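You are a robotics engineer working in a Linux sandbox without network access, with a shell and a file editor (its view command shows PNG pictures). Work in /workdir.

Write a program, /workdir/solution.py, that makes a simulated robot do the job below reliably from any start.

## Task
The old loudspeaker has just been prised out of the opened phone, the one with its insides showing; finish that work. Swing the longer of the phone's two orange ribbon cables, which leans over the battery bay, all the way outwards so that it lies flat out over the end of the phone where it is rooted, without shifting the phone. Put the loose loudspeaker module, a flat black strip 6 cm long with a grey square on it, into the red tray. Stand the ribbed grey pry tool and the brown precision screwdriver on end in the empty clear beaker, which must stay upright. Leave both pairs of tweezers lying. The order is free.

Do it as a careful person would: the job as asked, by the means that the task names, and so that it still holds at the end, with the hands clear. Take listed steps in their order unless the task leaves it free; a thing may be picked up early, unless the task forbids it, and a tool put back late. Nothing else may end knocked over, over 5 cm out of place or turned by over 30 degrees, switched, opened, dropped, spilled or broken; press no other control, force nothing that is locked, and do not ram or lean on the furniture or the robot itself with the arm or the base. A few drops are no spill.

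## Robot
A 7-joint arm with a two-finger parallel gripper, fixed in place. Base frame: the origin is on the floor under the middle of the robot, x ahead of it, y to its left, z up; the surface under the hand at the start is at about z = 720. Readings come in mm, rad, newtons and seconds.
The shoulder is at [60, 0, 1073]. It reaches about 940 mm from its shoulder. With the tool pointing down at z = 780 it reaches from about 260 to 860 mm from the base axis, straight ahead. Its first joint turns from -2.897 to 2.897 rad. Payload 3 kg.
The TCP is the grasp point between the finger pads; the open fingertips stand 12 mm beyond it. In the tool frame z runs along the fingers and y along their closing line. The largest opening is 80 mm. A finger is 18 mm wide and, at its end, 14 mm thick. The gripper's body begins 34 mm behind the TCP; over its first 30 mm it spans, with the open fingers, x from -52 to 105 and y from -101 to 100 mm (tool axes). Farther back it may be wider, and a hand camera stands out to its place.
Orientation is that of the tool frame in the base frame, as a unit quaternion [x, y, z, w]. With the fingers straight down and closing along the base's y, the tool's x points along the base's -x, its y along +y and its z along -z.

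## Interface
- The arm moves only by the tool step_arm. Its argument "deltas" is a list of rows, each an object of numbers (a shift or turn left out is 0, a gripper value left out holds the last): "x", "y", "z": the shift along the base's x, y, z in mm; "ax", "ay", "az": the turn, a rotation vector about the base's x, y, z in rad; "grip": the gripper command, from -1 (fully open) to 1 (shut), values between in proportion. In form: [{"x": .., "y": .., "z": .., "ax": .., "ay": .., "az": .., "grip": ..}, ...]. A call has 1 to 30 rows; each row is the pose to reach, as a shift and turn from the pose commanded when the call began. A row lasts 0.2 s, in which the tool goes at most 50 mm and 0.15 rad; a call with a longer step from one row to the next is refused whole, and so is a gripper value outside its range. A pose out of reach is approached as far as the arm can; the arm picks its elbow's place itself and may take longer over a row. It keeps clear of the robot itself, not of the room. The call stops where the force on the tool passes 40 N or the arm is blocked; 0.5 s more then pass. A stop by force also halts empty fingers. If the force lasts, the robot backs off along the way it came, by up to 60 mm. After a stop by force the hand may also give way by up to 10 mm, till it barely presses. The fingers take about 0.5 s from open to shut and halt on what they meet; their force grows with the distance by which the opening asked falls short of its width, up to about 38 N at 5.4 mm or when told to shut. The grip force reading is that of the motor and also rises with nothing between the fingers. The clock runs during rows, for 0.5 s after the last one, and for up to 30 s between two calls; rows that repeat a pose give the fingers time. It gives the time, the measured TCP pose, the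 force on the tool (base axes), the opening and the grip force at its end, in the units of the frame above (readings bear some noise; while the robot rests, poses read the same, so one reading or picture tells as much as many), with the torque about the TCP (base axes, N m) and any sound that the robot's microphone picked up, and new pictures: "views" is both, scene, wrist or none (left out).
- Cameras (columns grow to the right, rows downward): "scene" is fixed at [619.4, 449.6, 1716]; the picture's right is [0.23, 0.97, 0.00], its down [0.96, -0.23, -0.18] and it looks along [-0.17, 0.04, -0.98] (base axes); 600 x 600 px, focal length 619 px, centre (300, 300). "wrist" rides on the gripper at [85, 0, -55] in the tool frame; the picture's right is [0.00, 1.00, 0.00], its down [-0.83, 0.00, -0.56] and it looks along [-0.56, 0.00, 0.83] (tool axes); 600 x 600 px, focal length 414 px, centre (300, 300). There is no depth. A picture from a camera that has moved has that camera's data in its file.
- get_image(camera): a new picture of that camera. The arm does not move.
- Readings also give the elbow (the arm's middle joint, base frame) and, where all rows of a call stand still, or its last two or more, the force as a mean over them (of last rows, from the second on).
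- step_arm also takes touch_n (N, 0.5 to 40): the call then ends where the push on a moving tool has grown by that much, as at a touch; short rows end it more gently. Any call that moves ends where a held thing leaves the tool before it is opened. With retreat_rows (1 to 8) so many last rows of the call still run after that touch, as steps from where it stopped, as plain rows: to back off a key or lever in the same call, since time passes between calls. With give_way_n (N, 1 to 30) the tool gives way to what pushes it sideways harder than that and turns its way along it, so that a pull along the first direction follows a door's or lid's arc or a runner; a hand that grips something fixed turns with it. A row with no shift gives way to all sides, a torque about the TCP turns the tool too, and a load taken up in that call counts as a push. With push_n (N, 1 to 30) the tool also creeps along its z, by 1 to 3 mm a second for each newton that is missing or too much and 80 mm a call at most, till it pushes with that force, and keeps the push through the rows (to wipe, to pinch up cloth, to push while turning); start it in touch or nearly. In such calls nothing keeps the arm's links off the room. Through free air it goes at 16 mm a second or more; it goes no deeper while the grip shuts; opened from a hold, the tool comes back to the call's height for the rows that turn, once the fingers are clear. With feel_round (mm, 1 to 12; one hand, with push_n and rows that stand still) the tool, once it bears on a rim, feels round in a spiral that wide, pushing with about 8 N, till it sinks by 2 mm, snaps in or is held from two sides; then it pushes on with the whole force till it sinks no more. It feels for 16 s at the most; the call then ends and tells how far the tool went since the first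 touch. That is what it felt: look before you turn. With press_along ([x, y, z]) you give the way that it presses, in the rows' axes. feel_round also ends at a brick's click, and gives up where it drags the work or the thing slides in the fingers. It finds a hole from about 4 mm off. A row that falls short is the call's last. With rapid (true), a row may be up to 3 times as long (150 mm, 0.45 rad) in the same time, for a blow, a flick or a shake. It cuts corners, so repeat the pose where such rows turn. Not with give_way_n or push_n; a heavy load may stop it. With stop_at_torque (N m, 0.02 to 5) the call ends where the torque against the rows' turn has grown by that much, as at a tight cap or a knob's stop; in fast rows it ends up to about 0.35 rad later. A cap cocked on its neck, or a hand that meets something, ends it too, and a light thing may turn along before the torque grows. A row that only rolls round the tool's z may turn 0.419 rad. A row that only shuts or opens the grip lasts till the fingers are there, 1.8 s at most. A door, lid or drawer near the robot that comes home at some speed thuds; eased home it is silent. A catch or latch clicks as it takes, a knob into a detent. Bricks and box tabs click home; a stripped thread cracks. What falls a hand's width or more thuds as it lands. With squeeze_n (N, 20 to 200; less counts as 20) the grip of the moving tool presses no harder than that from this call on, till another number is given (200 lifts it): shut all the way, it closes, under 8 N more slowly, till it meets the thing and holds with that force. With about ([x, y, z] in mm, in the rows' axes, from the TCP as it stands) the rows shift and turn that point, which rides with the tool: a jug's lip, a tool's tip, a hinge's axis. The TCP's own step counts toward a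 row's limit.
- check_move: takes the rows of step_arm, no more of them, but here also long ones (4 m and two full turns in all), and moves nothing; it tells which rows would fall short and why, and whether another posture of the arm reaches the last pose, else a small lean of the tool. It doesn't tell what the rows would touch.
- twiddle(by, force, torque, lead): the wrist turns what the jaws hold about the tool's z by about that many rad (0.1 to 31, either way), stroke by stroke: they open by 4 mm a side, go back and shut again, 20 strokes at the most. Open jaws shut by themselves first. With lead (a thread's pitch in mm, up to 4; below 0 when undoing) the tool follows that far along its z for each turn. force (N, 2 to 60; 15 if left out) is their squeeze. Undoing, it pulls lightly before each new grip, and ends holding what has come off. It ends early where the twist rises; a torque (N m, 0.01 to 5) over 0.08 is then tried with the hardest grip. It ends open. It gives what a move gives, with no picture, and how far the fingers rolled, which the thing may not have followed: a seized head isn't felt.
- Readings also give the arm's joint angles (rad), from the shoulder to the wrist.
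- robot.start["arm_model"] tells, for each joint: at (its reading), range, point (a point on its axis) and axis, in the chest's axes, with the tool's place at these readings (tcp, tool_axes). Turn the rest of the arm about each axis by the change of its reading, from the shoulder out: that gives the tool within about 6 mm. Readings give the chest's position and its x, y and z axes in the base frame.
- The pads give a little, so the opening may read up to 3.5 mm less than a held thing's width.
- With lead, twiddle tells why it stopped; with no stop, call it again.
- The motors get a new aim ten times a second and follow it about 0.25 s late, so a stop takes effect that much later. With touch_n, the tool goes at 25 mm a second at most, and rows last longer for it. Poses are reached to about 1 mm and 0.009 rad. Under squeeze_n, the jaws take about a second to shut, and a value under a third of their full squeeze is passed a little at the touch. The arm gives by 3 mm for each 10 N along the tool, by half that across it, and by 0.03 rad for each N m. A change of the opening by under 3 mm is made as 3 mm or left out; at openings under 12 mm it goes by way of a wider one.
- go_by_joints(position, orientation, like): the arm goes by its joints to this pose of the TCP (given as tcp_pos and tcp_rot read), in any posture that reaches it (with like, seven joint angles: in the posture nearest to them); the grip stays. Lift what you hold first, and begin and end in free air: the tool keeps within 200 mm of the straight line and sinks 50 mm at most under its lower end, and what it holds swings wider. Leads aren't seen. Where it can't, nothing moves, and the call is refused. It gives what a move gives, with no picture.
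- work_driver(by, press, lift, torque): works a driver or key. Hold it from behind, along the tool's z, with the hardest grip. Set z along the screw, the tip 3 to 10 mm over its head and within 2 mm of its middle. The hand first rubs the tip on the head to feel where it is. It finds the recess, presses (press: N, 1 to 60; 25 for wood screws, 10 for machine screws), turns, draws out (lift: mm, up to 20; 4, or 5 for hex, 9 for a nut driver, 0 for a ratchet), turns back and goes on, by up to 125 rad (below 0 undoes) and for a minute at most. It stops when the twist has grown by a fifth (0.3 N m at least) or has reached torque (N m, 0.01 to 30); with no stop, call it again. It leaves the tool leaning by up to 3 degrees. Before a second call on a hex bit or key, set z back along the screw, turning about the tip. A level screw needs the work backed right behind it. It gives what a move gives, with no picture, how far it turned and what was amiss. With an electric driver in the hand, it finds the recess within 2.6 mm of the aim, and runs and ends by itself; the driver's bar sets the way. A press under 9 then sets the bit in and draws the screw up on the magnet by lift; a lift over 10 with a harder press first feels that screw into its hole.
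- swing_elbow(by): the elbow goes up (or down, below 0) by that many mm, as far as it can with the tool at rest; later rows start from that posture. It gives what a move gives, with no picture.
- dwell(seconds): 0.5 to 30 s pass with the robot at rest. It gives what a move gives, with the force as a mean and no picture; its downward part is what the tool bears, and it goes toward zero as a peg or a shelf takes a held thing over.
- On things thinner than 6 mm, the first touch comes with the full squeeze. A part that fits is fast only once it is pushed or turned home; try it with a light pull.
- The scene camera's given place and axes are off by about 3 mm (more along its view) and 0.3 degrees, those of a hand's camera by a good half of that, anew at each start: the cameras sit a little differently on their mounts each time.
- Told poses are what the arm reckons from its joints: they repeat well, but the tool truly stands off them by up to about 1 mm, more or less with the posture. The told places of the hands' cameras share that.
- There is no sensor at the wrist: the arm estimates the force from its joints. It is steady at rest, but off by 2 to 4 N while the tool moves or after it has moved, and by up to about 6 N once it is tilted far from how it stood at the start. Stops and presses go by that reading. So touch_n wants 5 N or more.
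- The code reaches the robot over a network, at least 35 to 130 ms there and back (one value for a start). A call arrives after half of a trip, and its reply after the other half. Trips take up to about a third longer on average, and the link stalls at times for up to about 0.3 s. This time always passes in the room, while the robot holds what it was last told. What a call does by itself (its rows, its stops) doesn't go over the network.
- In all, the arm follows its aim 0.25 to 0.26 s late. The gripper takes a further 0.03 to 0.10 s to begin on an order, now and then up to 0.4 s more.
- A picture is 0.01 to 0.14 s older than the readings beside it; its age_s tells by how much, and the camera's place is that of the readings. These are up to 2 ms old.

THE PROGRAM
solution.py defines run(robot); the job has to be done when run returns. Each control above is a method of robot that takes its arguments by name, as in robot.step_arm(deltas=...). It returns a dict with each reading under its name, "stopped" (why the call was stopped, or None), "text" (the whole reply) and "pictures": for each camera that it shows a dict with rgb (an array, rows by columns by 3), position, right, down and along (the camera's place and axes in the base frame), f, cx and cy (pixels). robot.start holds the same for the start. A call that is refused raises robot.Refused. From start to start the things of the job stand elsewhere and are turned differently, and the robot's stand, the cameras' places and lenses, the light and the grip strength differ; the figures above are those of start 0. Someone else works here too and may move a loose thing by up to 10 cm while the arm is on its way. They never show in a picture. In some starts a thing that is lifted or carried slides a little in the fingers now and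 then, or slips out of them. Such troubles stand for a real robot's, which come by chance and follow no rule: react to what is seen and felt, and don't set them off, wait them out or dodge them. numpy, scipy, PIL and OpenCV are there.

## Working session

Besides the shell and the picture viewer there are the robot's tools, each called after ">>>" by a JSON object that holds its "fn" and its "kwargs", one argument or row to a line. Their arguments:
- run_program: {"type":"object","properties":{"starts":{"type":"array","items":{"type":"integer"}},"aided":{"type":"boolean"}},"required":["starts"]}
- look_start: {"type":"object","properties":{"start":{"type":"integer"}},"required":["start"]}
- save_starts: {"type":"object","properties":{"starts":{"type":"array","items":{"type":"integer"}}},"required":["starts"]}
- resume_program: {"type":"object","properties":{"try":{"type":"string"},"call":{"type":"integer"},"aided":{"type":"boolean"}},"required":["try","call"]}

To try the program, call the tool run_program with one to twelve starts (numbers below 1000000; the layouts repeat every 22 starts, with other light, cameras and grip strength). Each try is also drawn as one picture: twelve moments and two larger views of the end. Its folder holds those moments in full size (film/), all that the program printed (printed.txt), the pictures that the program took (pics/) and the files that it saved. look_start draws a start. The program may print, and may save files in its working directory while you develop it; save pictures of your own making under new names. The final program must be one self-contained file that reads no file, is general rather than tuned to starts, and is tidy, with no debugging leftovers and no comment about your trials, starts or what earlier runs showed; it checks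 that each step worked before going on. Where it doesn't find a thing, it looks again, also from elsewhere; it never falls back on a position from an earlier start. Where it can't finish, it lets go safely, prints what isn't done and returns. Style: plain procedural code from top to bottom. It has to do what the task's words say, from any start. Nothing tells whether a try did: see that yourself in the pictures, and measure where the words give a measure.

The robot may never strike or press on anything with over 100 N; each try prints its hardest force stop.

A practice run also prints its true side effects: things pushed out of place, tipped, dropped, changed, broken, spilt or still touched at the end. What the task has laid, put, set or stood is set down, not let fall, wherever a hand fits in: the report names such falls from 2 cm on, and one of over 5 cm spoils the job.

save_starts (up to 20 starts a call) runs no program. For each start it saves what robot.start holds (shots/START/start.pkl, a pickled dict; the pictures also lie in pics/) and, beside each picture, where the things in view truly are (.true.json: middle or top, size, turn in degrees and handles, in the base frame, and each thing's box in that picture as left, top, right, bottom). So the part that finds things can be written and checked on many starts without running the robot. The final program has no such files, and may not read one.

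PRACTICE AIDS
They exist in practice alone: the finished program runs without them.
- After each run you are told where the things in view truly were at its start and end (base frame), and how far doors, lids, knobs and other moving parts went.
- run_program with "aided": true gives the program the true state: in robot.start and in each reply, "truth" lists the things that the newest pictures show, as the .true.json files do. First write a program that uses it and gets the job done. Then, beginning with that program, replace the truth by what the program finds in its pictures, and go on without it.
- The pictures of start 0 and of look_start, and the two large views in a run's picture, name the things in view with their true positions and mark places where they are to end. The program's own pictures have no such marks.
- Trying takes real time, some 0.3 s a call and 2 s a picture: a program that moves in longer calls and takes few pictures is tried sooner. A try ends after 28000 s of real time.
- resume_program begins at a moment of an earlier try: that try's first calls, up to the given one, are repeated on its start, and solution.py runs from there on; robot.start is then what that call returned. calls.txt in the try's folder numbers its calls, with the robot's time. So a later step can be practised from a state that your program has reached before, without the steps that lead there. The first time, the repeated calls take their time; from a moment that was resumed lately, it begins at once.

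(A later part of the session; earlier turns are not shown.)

```bash
cd /workdir && cat dev/c_see.py dev/d_find.py
```

```text
# ---------------------------------------------------------------- pictures

def project(view, points):
    """Columns and rows at which the view shows points."""
    offset = points - view.position
    depth = np.maximum(offset @ view.along, 1e-3)
    return (view.cx - 0.5 + view.f * (offset @ view.right) / depth,
            view.cy - 0.5 + view.f * (offset @ view.down) / depth)


def blur(image, sigma):
    return cv2.GaussianBlur(image.astype(np.float32), (0, 0), sigma)


def read_picture(job, picture, camera):
    """A picture as colours relative to the wood, with a fourth layer that is 0 where the hand is in the way."""
    view = SimpleNamespace(**{key: np.asarray(picture[key], float)
                              for key in ("position", "right", "down", "along", "f", "cx", "cy")})
    logs = np.log(picture["rgb"].astype(np.float32) + 12)
    colours = np.dstack([logs[..., 1], logs[..., 0] - logs[..., 1], logs[..., 2] - logs[..., 1]])
    light, red, blue = np.moveaxis(blur(colours, 1.2), 2, 0)
    wood = (light > 4.2) & (red > -0.08) & (red < 0.33) & (blue > -0.75) & (blue < -0.17)
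    colours -= np.median(colours[wood], 0) if wood.sum() > 2000 else np.float32([5.2, 0.12, -0.38])
    small = cv2.resize(np.dstack([colours[..., 0] * wood, wood]).astype(np.float32), None, fx=0.2, fy=0.2,
                       interpolation=cv2.INTER_AREA)
    small = blur(small, 7)
    colours[..., 0] -= cv2.resize(small[..., 0] / (small[..., 1] + 0.01), wood.shape[::-1])
    free = np.ones(wood.shape, np.uint8)
    if camera == "wrist":
        finger = FINGER + [0, job.opening / 2, 0]
        for part in (finger, finger * [1, -1, 1], job.load):
            if len(part):
                outline = np.clip(np.column_stack(project(view, job.place + part @ job.frame.T)), -3000, 3000)
                cv2.fillConvexPoly(free, cv2.convexHull(outline.astype(np.int32)), 0)
        free = cv2.erode(free, np.ones((25, 25), np.uint8))
    view.layers = np.dstack([colours * free[..., None], free]).astype(np.float32)
    return view


def take(job, camera):
    return read_picture(job, job.robot.get_image(camera=camera)["pictures"][camera], camera)


def sample(view, points, layers=None):
    """The view's layers at a table of points."""
    columns, rows = (np.clip(values, -9, 9999).astype(np.float32) for values in project(view, points))
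    return cv2.remap(view.layers if layers is None else layers, columns, rows, cv2.INTER_LINEAR)


def grid(centre, half, scale):
    """A square table of points on the table, its rows along y and its columns along x."""
    ticks = np.arange(-round(half / scale), round(half / scale) + 1) * scale
    x, y = np.meshgrid(centre[0] + ticks, centre[1] + ticks)
    return np.dstack([x, y, np.full(x.shape, TABLE)])


def is_red(layers):
    return (layers[..., 1] > 0.3) & (layers[..., 2] > 0.1)


def is_clutter(layers):
    """Where something other than wood shows; glare and light shadows count as wood."""
    light, red, blue = layers[..., 0], layers[..., 1], layers[..., 2]
    return (light < -0.55) | (np.abs(red) > 0.2) | (blue < -0.35) | (blue > 0.22 + np.clip(light, 0, 0.12))


def outline(shape):
    """From and to along the shape, from and to across it."""
    bounds = np.array([patch[:4] for patch in shape.patches], float)
    return bounds[:, 0].min(), bounds[:, 1].max(), bounds[:, 2].min(), bounds[:, 3].max()


def stencil(view, shape, u, v, scale):
    """At a table of the shape's own coordinates: how it looks on wood, the weight and the number of the part."""
    margin = 1.5 * shape.scale + 2.5
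    paint, weight = np.zeros(u.shape + (3,)), np.zeros(u.shape)
    start, end = outline(shape)[:2]
    parts = np.select([u < start, u > end], [0, 1], 2 + (u > 0) + 2 * (v > 0))
    for number, (u0, u1, v0, v1, colour) in enumerate(shape.patches):
        along, across = np.minimum(u - u0, u1 - u), np.minimum(v - v0, v1 - v)
        cover = np.clip(along / scale + 0.5, 0, 1) * np.clip(across / scale + 0.5, 0, 1)
        paint += cover[..., None] * (colour - paint)
        weight = np.maximum(weight, np.clip((np.minimum(along, across) + margin) / scale, 0, 1))
        parts[cover >= 0.5] = 6 + number
    softness = 0.7 * (view.position[2] - TABLE) / view.f
    return blur(paint * EMPHASIS, max(0.3, softness / scale)), weight.astype(np.float32), parts


def colours_at(view, shape, points):
    """The colours that a shape is matched with at a table of points, and how well each is seen."""
    layers = sample(view, points + UP * shape.height)
    if shape is TRAY:
        foot = sample(view, points + UP * 0.4 * shape.height)
        colours = (is_red(layers) & (is_red(foot) | (foot[..., 3] < 0.5)))[..., None] * RED
    else:
        colours = np.clip(layers[..., :3], [-1.3, -0.35, -0.2], [0.15, 0.3, 0.5])
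        if shape is SPEAKER:
            colours *= ~is_red(layers)[..., None]
        if shape is DRIVER:                       # steel tools beside it must not count against it
            colours *= ~((layers[..., :1] > -0.5) & (layers[..., 2:3] > 0.27))
    return (colours * EMPHASIS).astype(np.float32), 0.3 + 0.7 * layers[..., 3]


def guesses(view, shape, centre, half, count):
    """The places and headings within a square of the table at which the shape's stencil matches best."""
    own = grid((0, 0), np.hypot(*outline(shape)[1::2]) + 12, shape.scale)
    paint, weight, _ = stencil(view, shape, own[..., 0], own[..., 1], shape.scale)
    rim = len(weight) // 2
    points = grid(centre, half + rim * shape.scale, shape.scale)
    colours, seen = colours_at(view, shape, points)
    size = [fft.next_fast_len(len(points), True)] * 2
    spectra = fft.rfft2(np.stack([*np.moveaxis(colours, 2, 0), (colours ** 2).sum(2), seen]), size)
    points = points[rim:-rim, rim:-rim]
    best, best_heading = np.zeros(points.shape[:2]), np.zeros(points.shape[:2])
    for heading in np.arange(0, 2 * np.pi, np.pi / 32):
        spin = cv2.getRotationMatrix2D((rim, rim), -np.degrees(heading), 1)
        turned, mask = (cv2.warpAffine(image, spin, weight.shape) for image in (paint, weight))
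        kernel = np.stack([*np.moveaxis(turned, 2, 0), np.ones_like(mask), (turned ** 2).sum(2)]) * mask
        terms = spectra * fft.rfft2(kernel, size).conj()
        shared, total = fft.irfft2([terms[:3].sum(0), terms[3:].sum(0)], size)[:, :len(best), :len(best)]
        best_heading[shared > best * total] = heading
        best = np.maximum(best, shared / total)
    best *= blur(~is_clutter(sample(view, points)) | is_red(sample(view, points)), 45 / shape.scale) > 0.3
    found = []
    for _ in range(count):
        at = np.unravel_index(best.argmax(), best.shape)
        found.append(SimpleNamespace(place=points[at], heading=best_heading[at]))
        best[np.linalg.norm(points - points[at], axis=2) < 30] = 0
    return found


def refine(view, shape, guess):
    """The best match near a guess, with a score up to 1 that needs every part of the shape to look right."""
    scale, (u0, u1, v0, v1) = shape.scale / 2.5, outline(shape)
    u, v = np.meshgrid(np.arange(u0 - 10, u1 + 10, scale), np.arange(v0 - 10, v1 + 10, scale))
    paint, weight, parts = stencil(view, shape, u, v, scale)
    own = np.dstack([u, v, 0 * u])

    def placed(change):
        return guess.place + [change[0], change[1], 0], guess.heading + change[2] / u1

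    def shown(change):
        place, heading = placed(change)
        return colours_at(view, shape, place + own @ turn(UP * heading).T)

    def likeness(change):
        colours, seen = shown(change)
        total = (weight * ((colours ** 2).sum(2) + seen * (paint ** 2).sum(2))).sum()
        return 2 * (weight * (colours * paint).sum(2)).sum() / total

    simplex = np.vstack([np.zeros(3), shape.scale * np.eye(3)])
    change = optimize.minimize(lambda values: -likeness(values), simplex[0], method="Nelder-Mead",
                               options=dict(initial_simplex=simplex, xatol=0.15, maxfev=150)).x
    colours, seen = shown(change)
    masks = [mask for mask in ((parts == k) & (weight > 0.5) & (seen > 0.9) for k in range(parts.max() + 1)) if mask.any()]
    pattern = 0.0
    if len(masks) > 0.6 * parts.max():
        got, wanted = (np.array([image[mask].mean(0) for mask in masks]) for image in (colours, paint))
        got, wanted = got - got.mean(0), wanted - wanted.mean(0)
        pattern = max(0.0, 2 * (got * wanted).sum() / (got ** 2 + wanted ** 2).sum())
    place, heading = placed(change)
    return SimpleNamespace(place=place, heading=heading, score=likeness(change) * pattern ** 2)


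def search(view, shape, centre, half, count=1):
    """The likeliest places for a thing within a square of the table, best first."""
    if shape is BEAKER:
        return search_beaker(view, centre, half, count)
    found = []
    for guess in guesses(view, shape, centre, half, 1 if shape is TRAY else 2 + int(half / 80)):
        both_ways = [refine(view, shape, guess)]
        if shape is PRY:
            both_ways.append(refine(view, shape, SimpleNamespace(place=guess.place - 23 * level(guess.heading),
                                                                 heading=guess.heading + np.pi)))
        found.append(max(both_ways, key=lambda thing: thing.score))
    return sorted(found, key=lambda thing: -thing.score)[:count]


def beaker_scores(view, places, gap):
    """How well the faint edges of the beaker's foot and rim show, for each of the places."""
    ring = np.column_stack([np.cos(np.arange(48) * np.pi / 24), np.sin(np.arange(48) * np.pi / 24), np.zeros(48)])
    eye = view.position
    smooth = blur(view.layers, max(0.6, 0.4 * gap * view.f / (eye[2] - TABLE)))
    light = np.where(is_clutter(smooth) | (smooth[..., 3] < 0.99), np.nan, smooth[..., 0]).astype(np.float32)
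    shades, tints = [], []
    for side in (-gap, gap):
        offsets = np.vstack([ring * (BEAKER_FOOT + side), ring * (BEAKER_RADIUS + 0.8 * side) + UP * BEAKER_HEIGHT])
        points = places[:, None] + offsets
        rays = (points - eye)[..., :2] / (eye[2] - points[..., 2:])
        spans = [np.linalg.norm(eye[:2] + rays * (eye[2] - TABLE - share * BEAKER_HEIGHT) - places[:, None, :2], axis=2)
                 - BEAKER_FOOT - share * (BEAKER_RADIUS - BEAKER_FOOT) for share in (0, 0.25, 0.5, 0.75, 1)]
        tints.append((np.min(spans, 0) < 0) & (np.max(spans, 0) > 0))
        shades.append(np.where(sample(view, points)[..., 3] > 0.99, sample(view, points, light), np.nan))
    expected = tints[1].astype(float) - tints[0]
    step = np.nan_to_num(np.clip((shades[0] - shades[1]) / 0.08, -1, 1))
    return (expected * step).sum(1) / np.maximum(np.abs(expected).sum(1), 48)


def search_beaker(view, centre, half, count=1):
    """The likeliest places for the beaker, best first."""
    points = grid(centre, half, 3.5)
    layers = sample(view, points)
    places = points[blur(~is_clutter(layers) * layers[..., 3], 7) > 0.4]
    if not len(places):
        return [SimpleNamespace(place=np.array(centre), heading=0.0, score=0.0)]
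    scores = np.hstack([beaker_scores(view, places[k:k + 5000], 3.0) for k in range(0, len(places), 5000)])
    nudges = np.array([(a, b, 0) for a, b in product(np.arange(-3, 3.1, 0.5), repeat=2)])
    found = []
    for _ in range(count):
        guess = places[scores.argmax()]
        fine = beaker_scores(view, guess + nudges, 2.5)
        close = fine >= fine.max() - 0.03
        found.append(SimpleNamespace(place=guess + nudges[close].mean(0), heading=0.0, score=fine.max()))
        scores[np.linalg.norm(places - guess, axis=1) < 50] = -1
    return sorted(found, key=lambda beaker: -beaker.score)



# ---------------------------------------------------------------- finding things

def inspect(job, shape, target):
    """Looks down on the target with the hand camera; the thing, if it shows near there."""
    for _ in range(2):
        travel(job, *look_from(job, target, 360 if shape is TRAY else 250))
        job.view = take(job, "wrist")
        thing = search(job.view, shape, target, 130)[0]
        if thing.score < 0.6 * shape.least or np.linalg.norm(thing.place - target) < 45:
            break
        target = thing.place
    return thing if thing.score >= shape.least else None


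def places_to_look(job, shape, hint):
    """Where the thing should be, then where the scene camera suggests, then all over the bench."""
    if hint is not None:
        yield hint
    for guess in search(job.scene, shape, job.middle, BENCH, 3):
        if guess.score > 0.35 * shape.least:
            yield guess.place
    spots = grid(job.middle, BENCH, 20.0)
    wood = blur(~is_clutter(sample(job.scene, spots)), 3) > 0.35
    spots = spots[wood & (np.linalg.norm((spots - job.shoulder)[..., :2], axis=2) < 820)]
    while len(spots):
        near = np.linalg.norm(spots[:, None] - spots, axis=2) < 150
        best = near.sum(1).argmax()
        if near[best].sum() < 20:
            return
        yield spots[best]
        spots = spots[~near[best]]


def locate(job, shape, hint=None):
    for target in places_to_look(job, shape, hint):
        thing = inspect(job, shape, target)
        if thing:
            return thing
    raise RuntimeError(f"the {shape.name} is nowhere to be seen")


def own_coordinates(thing, points):
    return (points - thing.place) @ turn(UP * thing.heading)


def outside(shape, thing, points):
    """How far points lie outside the thing's outline, seen from above."""
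    u0, u1, v0, v1 = outline(shape)
    own = own_coordinates(thing, points)
    return np.maximum(np.maximum(u0 - own[..., 0], own[..., 0] - u1), np.maximum(v0 - own[..., 1], own[..., 1] - v1))


def chart(mask, points):
    """A map of the distance from the marked ones among a grid's points."""
    scale = points[0, 1, 0] - points[0, 0, 0]
    field = ndimage.distance_transform_edt(~mask) - ndimage.distance_transform_edt(mask)
    return SimpleNamespace(corner=points[0, 0, :2], scale=scale, field=scale * field if mask.any() else field + 999)


def distance_on(plan, points):
    cells = np.rint((points[..., :2] - plan.corner) / plan.scale).astype(int).clip(0, len(plan.field) - 1)
    return plan.field[cells[..., 1], cells[..., 0]]


def chart_bulky(job):
    """Whatever is broader than a phone, or out of sight, is taken to stand high."""
    points = grid(job.middle, BENCH + 100, 2.5)

    def grown(mask, by):
        return chart(mask, points).field < by

    levels = []
    unknown = (outside(TRAY, job.tray, points) > 15) & (outside(PHONE, job.phone, points) > 15)
    for height in (BULKY_HEIGHT / 2, BULKY_HEIGHT):
        layers = sample(job.scene, points + height * UP)
        mask = (is_clutter(layers) | (layers[..., 3] < 0.9)) & unknown
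        mask = grown(grown(blur(mask, 0.8) > 0.45, 15), -15)
        holes = ndimage.label(~mask)[0]
        levels.append(mask | (np.bincount(holes.ravel())[holes] < 800))
    mask = levels[0] & levels[1]
    return chart(grown(grown(mask, -25), 27) & grown(grown(mask, -44), 75), points)


def chart_flat(job, shape, thing):
    """Everything that lies about the thing, from the hand camera where it has a good view."""
    points = grid(thing.place, 390, 1.5)
    near, far = sample(job.view, points + 3 * UP), sample(job.scene, points + 3 * UP)
    close = (near[..., 3] > 0.99) & (np.linalg.norm((points - job.view.position)[..., :2], axis=2) < 220)
    mask = np.where(close, is_clutter(near), is_clutter(far) | (far[..., 3] < 0.99))
    return chart((blur(mask, 0.8) > 0.45) & (outside(shape, thing, points) > 4), points)


def survey(job):
    """Draws the arm back and charts the beaker, the tray and whatever else stands high."""
    outward = bearing(job.middle - job.shoulder)
    travel(job, job.shoulder + 330 * level(outward) - 60 * UP, hand_axes(outward))
    job.scene = take(job, "scene")
    job.scene.position = job.scene.position + job.scene_shift
    seen = search(job.scene, BEAKER, job.middle, BENCH)[0]
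    if job.beaker is None or np.linalg.norm(seen.place - job.beaker.place) > 6:
        job.beaker = locate(job, BEAKER, seen.place)
        shift = job.beaker.place - seen.place
        if np.linalg.norm(shift) < 16:            # the scene camera sits a little off its told place
            job.scene_shift = job.scene_shift + shift
            job.scene.position = job.scene.position + shift
    job.tray = search(job.scene, TRAY, job.middle, BENCH)[0]
    if job.tray.score < TRAY.least:
        job.tray = locate(job, TRAY)
    job.phone = search(job.scene, PHONE, job.middle, BENCH)[0]
    job.bulky = chart_bulky(job)
```

```bash
cd /workdir && cat dev/e_plan.py dev/f_steps.py dev/y_debug.py
```

```text
# ---------------------------------------------------------------- choosing poses

def gaps(job, points):
    """How far points are from the beaker, the tray, bulky things, those if very tall, and flat things."""
    height = points[..., 2] - TABLE
    radius = np.linalg.norm((points - job.beaker.place)[..., :2], axis=-1)
    wall = np.interp(height, (0, BEAKER_HEIGHT), (BEAKER_FOOT, BEAKER_RADIUS)) - 2
    bulky = distance_on(job.bulky, points)
    sideways = (np.maximum(radius - BEAKER_RADIUS, wall - radius), np.abs(outside(TRAY, job.tray, points) + 4) - 4,
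                bulky, bulky, distance_on(job.flat, points))
    tops = (BEAKER_HEIGHT, TRAY_HEIGHT, BULKY_HEIGHT, 160, 9)
    return np.stack([np.where((side > 0) & (height > top), np.hypot(side, height - top), np.maximum(side, height - top))
                     for side, top in zip(sideways, tops)], -1)


def crowding(least_gaps):
    """The cost of coming that near to each kind of thing."""
    return (np.maximum(0, [10, 8, 7, 0, 2] - least_gaps) ** 2 * [0.15, 0.12, 0.08, 0.0002, 0.15]).sum(-1)


def cheapest(job, options, load_margin=0.0):
    """Of options with poses, an opening and a cost, the best that the arm reaches with hand, load and forearm clear."""
    options = sorted(options, key=lambda option: option.cost)
    best, best_cost = None, 14.0
    for first in range(0, len(options), 150):
        batch = [option for option in options[first:first + 150] if option.cost < best_cost]
        if not batch:
            break
        places, frames = (np.array([[pose[k] for pose in option.poses] for option in batch]) for k in (0, 1))
        to_base = np.swapaxes(frames, 2, 3)
        hands = np.array([hand_shape(option.opening) for option in batch])
        least = gaps(job, places[:, :, None] + hands[:, None] @ to_base).min((1, 2))
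        if len(job.load):
            least = np.minimum(least, gaps(job, places[:, :1, None] + job.load @ to_base[:, :1]).min((1, 2)) - load_margin)
        over_table = (places[:, :, None] + HAND_BODY @ to_base)[..., 2].min((1, 2)) - TABLE
        costs = [option.cost for option in batch] + crowding(least) + 0.3 * np.maximum(0, 8 - over_table) ** 2
        hopeful = np.flatnonzero(costs < best_cost)
        if not len(hopeful):
            continue
        joints, reached = postures(job, places[hopeful].reshape(-1, 3), frames[hopeful].reshape(-1, 3, 3))
        elbow, wrist, flange = np.moveaxis(forward(job, joints)[2][:, (3, 5, 6)], 1, 0)
        arm = np.stack([flange] + [wrist + (elbow - wrist) * share for share in (0, 0.15, 0.3, 0.5)], 1)
        arm = (arm[:, :, None] + 65 * np.vstack([np.eye(3), -np.eye(3)])).reshape(len(hopeful), -1, 3)
        leaps = np.abs(np.diff(joints.reshape(len(hopeful), -1, 7), axis=1)).max((1, 2), initial=0)
        costs = (costs[hopeful] + crowding(gaps(job, arm).min(1) - [10, 10, 10, 10, 20])
                 + 99 * (~reached.reshape(len(hopeful), -1).all(1) | (leaps > 3.0)))
        if costs.min() < best_cost:
            best, best_cost = batch[hopeful[costs.argmin()]], costs.min()
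            best.total, best.least = best_cost, least[hopeful[costs.argmin()]]
    check(best, "there is no room for the hand")
    return best


def carried(pose, thing, to):
    """The pose after moving along with a thing from one place and heading to another."""
    spin = turn(UP * (to.heading - thing.heading))
    return to.place + spin @ (pose[0] - thing.place), spin @ pose[1]


def grasp_pose(spot, frame, opening, height):
    """The pose with the fingertips on the table in which the pads meet a thing of that height at the spot."""
    lowest = (hand_shape(opening)[:2 * len(FINGER)] @ frame[2]).min()
    pad = PAD @ frame.T
    miss = np.abs(pad[:, 2] - lowest - height)
    contact = pad[miss < miss.min() + 0.7].mean(0)
    return np.array([spot[0] - contact[0], spot[1] - contact[1], TABLE - lowest]), frame


def speaker_grasps(thing):
    """Ways to take the loudspeaker by its edges; only a nearly upright hand fits into the tray."""
    options = []
    for quarter, skew, lean in product(range(4), (0, -0.12, 0.12, -0.25, 0.25), np.arange(-0.87, 0.6, 0.087)):
        if quarter % 2 and skew:
            continue
        width, holds = (59.0, (0,)) if quarter % 2 else (SPEAKER.width, SPEAKER.holds)
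        opening = width + 14 + 25 * abs(skew)
        frame = hand_axes(thing.heading + quarter * np.pi / 2 + skew, lean)
        place = grasp_pose(thing.place, frame, opening, SPEAKER.middle)[0]
        final = abs(lean) < 0.36
        options += [SimpleNamespace(poses=[(place + hold * level(thing.heading), frame)], opening=opening, width=width,
                                    cost=0.03 * abs(hold) + 2 * abs(lean) + 4 * abs(skew) + quarter % 2 + 3 * (not final),
                                    final=final) for hold in holds]
    return options


def tool_grasps(shape, thing, draw=0.0):
    """Ways to take a tool, then drawing it back; only a slanting hold near its top can stand it in the beaker."""
    along = level(thing.heading)
    options = []
    for side, lean, roll in product((0, np.pi), np.arange(-0.87, 0.6, 0.087), np.arange(-5, 6) * 0.047):
        opening = shape.width + max(7.0, 15 - 50 * abs(roll))
        bite = shape.middle - (opening / 2 + 14) * abs(roll)
        if bite < 1.2:
            continue
        frame = hand_axes(thing.heading + side, lean, roll)
        place = grasp_pose(thing.place, frame, opening, shape.middle)[0]
        forwards = np.arcsin(frame[:, 2] @ along)
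        for hold in shape.holds:
            final = hold <= shape.top and forwards > 0.5 and bite > 4
            cost = 0.4 * (shape.middle - bite) + (3 * abs(forwards - 0.76) + 0.05 * (hold - shape.holds[0]) if final
                                     else 3 + abs(lean) + 0.01 * abs(hold + 15))
            poses = [(place + hold * along, frame)]
            if draw:
                poses.append((place + (hold - draw) * along + (1 + 15 * abs(roll)) * UP,
                              hand_axes(thing.heading + side, lean, 1.6 * roll)))
            options.append(SimpleNamespace(poses=poses, opening=opening, width=shape.width, cost=cost, final=final))
    return options


def grasps(job, shape, thing):
    """Ways to take a thing; the pry tool is drawn out from under whatever lies on its blade."""
    if shape is SPEAKER:
        return speaker_grasps(thing)
    blade = thing.place + np.outer((55, 65, 75), level(thing.heading))
    return tool_grasps(shape, thing, 24.0 if shape is PRY and distance_on(job.flat, blade).min() < 14 else 0.0)


def choose_free_spot(job, shape, thing, grasp):
    """A pose that lays the held thing on bare wood, where a final grasp has room."""
    spots = grid(thing.place, 300, 12.0).reshape(-1, 3)
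    spots = spots[distance_on(job.flat, spots) > 14]
    u0, u1, v0, v1 = outline(shape)
    footprint = block((u0, u1), (v0, v1), (0, 0), 5)
    regrasp = min(grasps(job, shape, thing), key=lambda option: option.cost).poses[0]
    options = []
    for twist in np.arange(-np.pi, np.pi, np.pi / 12):
        room = distance_on(job.flat, spots[:, None] + footprint @ turn(UP * (thing.heading + twist)).T).min(1)
        costs = 0.01 * np.maximum(0, 22 - room) ** 2 + 0.004 * np.linalg.norm(spots - thing.place, axis=1) + 0.3 * abs(twist)
        for k in np.argsort(costs)[:120]:
            to = SimpleNamespace(place=spots[k], heading=thing.heading + twist)
            options.append(SimpleNamespace(poses=[carried(grasp.poses[0], thing, to), carried(regrasp, thing, to)],
                                           opening=grasp.width + 14, cost=costs[k], place=to.place))
    return cheapest(job, options)


def choose_spot_in_tray(job, thing, grasp):
    """A pose that lays the held loudspeaker on the tray's floor."""
    options = []
    for along, across, twist in product((0, -25, 25, -55, 55), (0, -25, 25, -50, 50), np.arange(0, 2 * np.pi, np.pi / 12)):
        spot = job.tray.place + turn(UP * job.tray.heading) @ [along, across, TRAY_FLOOR]
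        place, frame = carried(grasp.poses[0], thing, SimpleNamespace(place=spot, heading=job.tray.heading + twist))
        aside = np.linalg.norm(turn_between(job.frame, frame))
        for tilt in (0, 0.15, 0.3):
            tilted = turn(np.cross(level(bearing(spot - job.shoulder)), UP) * tilt) @ frame
            lowest = (np.vstack([job.load, hand_shape(grasp.width)]) @ tilted[2]).min()
            options.append(SimpleNamespace(poses=[(np.array([*place[:2], spot[2] - lowest]), tilted)], place=spot,
                                           opening=grasp.width + 12,
                                           cost=0.006 * np.hypot(along, across) + 0.1 * aside + 10 * tilt))
    return cheapest(job, options, load_margin=10.0)


def choose_spot_in_beaker(job, foot, down, taken):
    """A pose that holds the tool on end in the beaker, leaning a little away from the hand.

    The tool's lower end and its direction are given in the tool frame; taken are points to keep away from.
    """
    across = UP - down[2] * down
    across /= np.linalg.norm(across)
    own = np.column_stack([down, across, np.cross(down, across)])
    options = []
    for heading, tilt in product(np.arange(0, 2 * np.pi, np.pi / 12), (0.08, 0.16, 0.24)):
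        ahead = level(heading)
        left = np.cross(UP, ahead)
        frame = turn(left * tilt) @ np.column_stack([-UP, ahead, -left]) @ own.T
        aside = np.linalg.norm(turn_between(job.frame, frame))
        for back, side, drop in product((4, 11, 18), (0, -15, 15) if len(taken) else (0,), (0, 4, 8, 12, 16, 24)):
            spot = job.beaker.place - back * ahead + side * left + (BEAKER_FLOOR + drop) * UP
            shaft = spot + np.outer((0, 50, 100), ahead * tilt)
            near = np.linalg.norm((taken[:, None] - shaft)[..., :2], axis=2).min(initial=99)
            cost = 0.4 * drop + 0.02 * back + 0.1 * aside + 0.02 * max(0, 15 - near) ** 2
            options.append(SimpleNamespace(poses=[(spot - frame @ foot, frame)], cost=cost, drop=drop, place=spot,
                                           opening=20.0, heading=heading))
    return cheapest(job, options, load_margin=5.0)


def cable_point(phone, angle, radius):
    """A point of the straight cable when it stands at that angle from lying flat outwards."""
    own = np.stack([np.cos(angle), 0.15 + 0.12 * np.cos(angle), np.sin(angle)], -1) * np.expand_dims(radius, -1)
    return phone.place + (HINGE + own) @ turn(UP * phone.heading).T


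def sweep_pose(phone, degrees, radius, lean, roll, spin, last_spin):
    """The pose of the shut fingers at a point of the sweep. They start out slanting and end upright."""
    share = np.clip((150 - degrees) / 75, 0, 1)
    frame = (hand_axes(phone.heading + np.pi, -lean * (1 - share), roll * (1 - share))
             @ turn(UP * (spin + (last_spin - spin) * share)))
    return cable_point(phone, np.radians(degrees), radius) - 12 * frame[:, 2], frame


def choose_sweep(job, phone):
    """Poses that slip the fingertips under the cable's free end, swing it over and smooth it down."""
    arc = [(165, 102), (162, 89)] + [(a, np.interp(a, (0, 30, 90, 160), (46, 55, 72, 76))) for a in range(160, 0, -6)]
    arc.append((1, 46))
    options = []
    for lean, roll, spin, extra in product((0.7, 0.58, 0.46, 0.34), (0, -0.2, 0.2, -0.4, 0.4), (0, -0.4, 0.4, -0.8, 0.8),
                                           (0, -0.5, 0.5, -1.0, 1.0)):
        hand = lean, roll, spin, spin + extra
        options.append(SimpleNamespace(poses=[sweep_pose(phone, *arc[k], *hand) for k in (0, 2, 5, 9, 14, 22, -1)],
                                       cost=10 * (0.7 - lean) + 4 * abs(roll) + 2.5 * abs(spin) + 0.5 * abs(extra),
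                                       opening=0.0, hand=hand))
    hand = cheapest(job, options).hand
    return [sweep_pose(phone, *station, *hand) for station in arc]


# ---------------------------------------------------------------- the steps

def confirm(job, shape, thing):
    """The thing as the hand camera sees it from close by, which must be where it was."""
    job.view = take(job, "wrist")
    seen = refine(job.view, shape, thing)
    check(seen.score > 0.6 * shape.least and np.linalg.norm(seen.place - thing.place) < 7
          and abs(seen.heading - thing.heading) < 0.08, f"the {shape.name} is not where it was")
    return seen


def cable_angle(job, phone):
    """The angle in degrees by which the long cable stands up from lying flat outwards."""
    travel(job, *look_from(job, cable_point(phone, 0.0, 30.0), 230, across=phone.heading))
    view = take(job, "wrist")
    angles, radii = np.meshgrid(np.arange(-4, 171, 2.0), np.arange(30, 86, 2.0), indexing="ij")
    layers = sample(view, cable_point(phone, np.radians(angles), radii))
    orange = ((layers[..., 1] > 0.2) & (layers[..., 2] < 0.05)).mean(1)
    return angles[orange > orange.max() - 0.05, 0].mean()


def swing_cable(job):
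    phone = locate(job, PHONE, job.phone.place)
    job.flat = chart_flat(job, PHONE, phone)
    poses = choose_sweep(job, phone)
    travel(job, poses[0][0] + 60 * UP, poses[0][1], opening=0.0)
    seen = confirm(job, PHONE, phone)
    check(move(job, *poses[0], pace=8.0), "the fingers did not get to the cable")
    way = [pose for a, b in zip(poses, poses[1:]) for pose in line(a, b, 8.0)]
    check(follow(job, way[:-4]), "the fingers were stopped on their way round")
    follow(job, [pose for a, b in zip(way[-5:], way[-4:]) for pose in line(a, b, 1.5)], touch_n=6)
    move(job, job.place + 40 * UP, pace=10.0)
    check(cable_angle(job, phone) < 8, "the cable does not lie flat")


def pick_up(job, shape, thing, grasp):
    """Takes the thing and lifts it a little; returns it and the grasp as they were just before."""
    travel(job, grasp.poses[0][0] + 60 * UP, grasp.poses[0][1], grasp.opening)
    seen = confirm(job, shape, thing)
    grasp.poses = [carried(pose, thing, seen) for pose in grasp.poses]
    place, frame = grasp.poses[0]
    move(job, place + 60 * UP, frame)
    check(lower(job, place, 4.0) < 2.5, "the fingers met something above the table")
    move(job, job.place + 0.5 * UP)
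    grip(job, 0.0)
    check(abs(job.opening - grasp.width + 1.0) < 4.5, f"the fingers did not close on the {shape.name}")
    u0, u1, v0, v1 = outline(shape)
    body = block((u0, u1), (v0, v1), (0, 2 * shape.middle), 8) @ turn(UP * seen.heading).T
    job.load, job.width = (seen.place + body - job.place) @ job.frame, job.opening
    grasp.poses[0] = job.place, job.frame
    for place, frame in grasp.poses[1:]:
        check(move(job, place, frame, pace=4.0), f"the {shape.name} is caught")
    job.origin = job.place, job.frame
    move(job, job.place + 25 * UP, pace=6.0)
    return seen


def let_go(job, opening):
    """Opens the fingers and lifts the hand straight off."""
    job.load, job.width = np.zeros((0, 3)), 0.0
    grip(job, opening)
    move(job, job.place + 30 * UP, pace=6.0)


def lay_down(job, place, frame):
    travel(job, place + 30 * UP, frame)
    check(lower(job, place, 8.0) < 8, "something is in the way where it was to be laid")
    move(job, job.place + 0.5 * UP)
    let_go(job, job.width + 13)


def fetch(job, shape):
    """Gets the thing into a final grasp, by way of a free spot on the table if it lies awkwardly."""
    for _ in range(3):
        thing = locate(job, shape, job.hints.pop(shape.name, None))
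        job.flat = chart_flat(job, shape, thing)
        grasp = cheapest(job, grasps(job, shape, thing))
        thing = pick_up(job, shape, thing, grasp)
        if grasp.final:
            return thing, grasp
        spot = choose_free_spot(job, shape, thing, grasp)
        lay_down(job, *spot.poses[0])
        job.hints[shape.name] = spot.place
    raise RuntimeError(f"no good hold on the {shape.name}")


def stow_speaker(job):
    thing, grasp = fetch(job, SPEAKER)
    job.tray = locate(job, TRAY, job.tray.place)
    job.flat = NOTHING
    spot = choose_spot_in_tray(job, thing, grasp)
    lay_down(job, *spot.poses[0])
    seen = inspect(job, SPEAKER, spot.place - TRAY_FLOOR * UP)
    check(seen and outside(TRAY, job.tray, seen.place) < -15, "the loudspeaker does not show in the tray")


def stand_tool(job, shape):
    thing, grasp = fetch(job, shape)
    place, frame = grasp.poses[0]
    down = level(thing.heading) @ frame
    foot = (thing.place + shape.middle * UP - place) @ frame + outline(shape)[1] * down
    job.beaker = locate(job, BEAKER, job.beaker.place)
    job.flat = NOTHING
    spot = choose_spot_in_beaker(job, foot, down, job.taken + job.beaker.place)
    place, frame = spot.poses[0]
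    travel(job, place + (BEAKER_HEIGHT + 15 - spot.drop) * UP, frame)
    check(lower(job, place, 0.0 if spot.drop else 6.0) < 10, f"the {shape.name} met something in the beaker")
    let_go(job, spot.opening)
    job.taken = np.outer(np.arange(-20, 36, 5), level(spot.heading))
    beaker = inspect(job, BEAKER, job.beaker.place)
    check(beaker, "the beaker does not show upright")


def recover(job):
    """Puts back whatever is still held and gets the hand clear."""
    if job.width and job.opening > job.width - 4:
        try:
            lay_down(job, *job.origin)
        except (RuntimeError, job.robot.Refused):
            job.width = 0.0
            lower(job, np.array([*job.place[:2], TABLE + 12]), 0.0)
    let_go(job, max(job.opening + 6, 22.0) if job.opening < 70 else 80.0)


def run(robot):
    model = {key: np.array(value, float) for key, value in robot.start["arm_model"].items()}
    chest = np.array(robot.start["chest position"], float)
    camera = robot.start["pictures"]["scene"]
    eye, sight = np.array(camera["position"], float), np.array(camera["along"], float)
    job = SimpleNamespace(robot=robot, model=model, chest=chest, shoulder=chest + model["point"][1],
                          middle=eye + sight * (TABLE - eye[2]) / sight[2], scene_shift=np.zeros(3), beaker=None,
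                          load=np.zeros((0, 3)), width=0.0, hints={}, taken=np.zeros((0, 3)))
    note(job, robot.start)
    steps = (("lay the ribbon cable out flat", swing_cable, ()),
             ("put the loudspeaker into the tray", stow_speaker, ()),
             ("stand the screwdriver in the beaker", stand_tool, (DRIVER,)),
             ("stand the pry tool in the beaker", stand_tool, (PRY,)))
    undone = []
    for title, step, arguments in steps:
        for _ in range(3):
            try:
                survey(job)
                step(job, *arguments)
                break
            except (RuntimeError, robot.Refused) as trouble:
                print(f"Trying to {title}: {trouble}")
                recover(job)
        else:
            undone.append(title)
    move(job, raised(job, job.place, job.frame))
    print("Not done: " + "; ".join(undone) if undone else "All done.")


# ---- development logging (never part of the final program)
import pickle as _pk, time as _tm, traceback as _tb
np.set_printoptions(precision=1, suppress=True, linewidth=200)
_log = open("log.txt", "w"); _J = [None]; _views = []
_NAMES = {"opened phone": "wide orange flat cable", "loudspeaker": "old loudspeaker module", "screwdriver": "precision screwdriver",
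          "pry tool": "ribbed pry tool", "beaker": "clear water beaker", "red tray": "red job tray"}
def _say(*a):
    print("%5.0f" % (_J[0].reply["clock"] if _J[0] else 0), *a, file=_log, flush=True)
def _wrap(name, after):
    f = globals()[name]
    def g(*a, **k):
        try:
            r = f(*a, **k)
        except RuntimeError as e:
            _say("  !", name, e); raise
        try: after(r, *a, **k)
        except Exception: _say(_tb.format_exc())
        return r
    globals()[name] = g
_note = note
def note(job, reply):
    _J[0] = job; _note(job, reply)
    if reply.get("stopped") and "as much as was asked" not in reply["stopped"]: _say("  STOP", reply["stopped"][:150], job.place, job.opening, reply["ft_force"])
_last = {}
def take(job, camera):
    r = job.robot.get_image(camera=camera); pic = r["pictures"][camera]
    job.truth = {t["name"]: t for t in r.get("truth") or []}
    for n in _NAMES.values():
        if n in job.truth:
            t = job.truth[n]; now = (t["centre"], t.get("yaw"), t.get("tilt"), t.get("now"))
            if n in _last and (np.abs(np.subtract(now[0], _last[n][0])).max() > 2.5): _say("    truth", n, now, t.get("foot_top_z"))
            if n not in _last or np.abs(np.subtract(now[0], _last[n][0])).max() > 2.5: _last[n] = now
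    view = read_picture(job, pic, camera)
    view.number = len(_views)
    _views.append(dict(camera=camera, pic=pic, truth=r.get("truth"), place=job.place, frame=job.frame, opening=job.opening, load=job.load, clock=job.reply["clock"]))
    return view
def _err(job, shape, thing):
    t = job.truth.get(_NAMES[shape.name])
    if not t or shape is PHONE: return ""
    c = np.array(t["centre"]) - (5 * level(np.radians(t["yaw"] + 180)) if shape is DRIVER else 0)
    return "err %s" % own_coordinates(thing, c)[:2]
def _search(r, view, shape, centre, half, count=1):
    _say("  search", shape.name, "v%d" % view.number, "scene" if half > 400 else "wrist", " ".join("%.2f" % t.score for t in r), r[0].place[:2], "%.0f" % np.degrees(r[0].heading), _err(_J[0], shape, r[0]))
_wrap("search", _search)
_wrap("confirm", lambda r, job, shape, thing: _say("  confirm", shape.name, "v%d %.2f" % (job.view.number, r.score), own_coordinates(thing, r.place)[:2], "%.3f" % (r.heading - thing.heading), _err(job, shape, r)))
_wrap("cheapest", lambda r, job, *a, **k: _say("  plan %.1f" % r.total, np.minimum(r.least, 99), "z", np.round(r.poses[0][1][:, 2] * 100).astype(int), "roll %.2f" % r.poses[0][1][2, 1], r.poses[0][0],
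      {k: np.round(v, 2).tolist() for k, v in vars(r).items() if k in ("final", "drop", "hand", "opening")}))
_wrap("lower", lambda r, job, place, beyond: _say("  lower %.1f" % r, "touch" if job.reply["stopped"] else "free", job.reply["ft_force"]))
_wrap("grip", lambda r, job, opening: _say("  grip", opening, "->", job.opening, job.reply["grasp_force"]))
_wrap("cable_angle", lambda r, job, phone: _say("  cable %.1f" % r, "v%d" % (len(_views) - 1), job.truth.get("wide orange flat cable", {}).get("now")))
for _n in ("survey", "swing_cable", "stow_speaker", "stand_tool", "recover"):
    _wrap(_n, lambda r, *a, _n=_n: _say(_n, "done", "cpu %.0f" % _tm.process_time()))
_run = run
def run(robot):
    g = robot.go_by_joints
    def gj(**k):
        _say("  go_by_joints", _J[0].joints, np.array(k["like"]), _J[0].place, np.array(k["position"])); return g(**k)
    try: robot.go_by_joints = gj
    except Exception: pass
    try: _run(robot)
    finally:
        for v in _views:
            v["pic"] = dict(v["pic"]); v["pic"]["png"] = cv2.imencode(".png", v["pic"].pop("rgb"))[1]
        _pk.dump(_views, open("views.pkl", "wb"))
```

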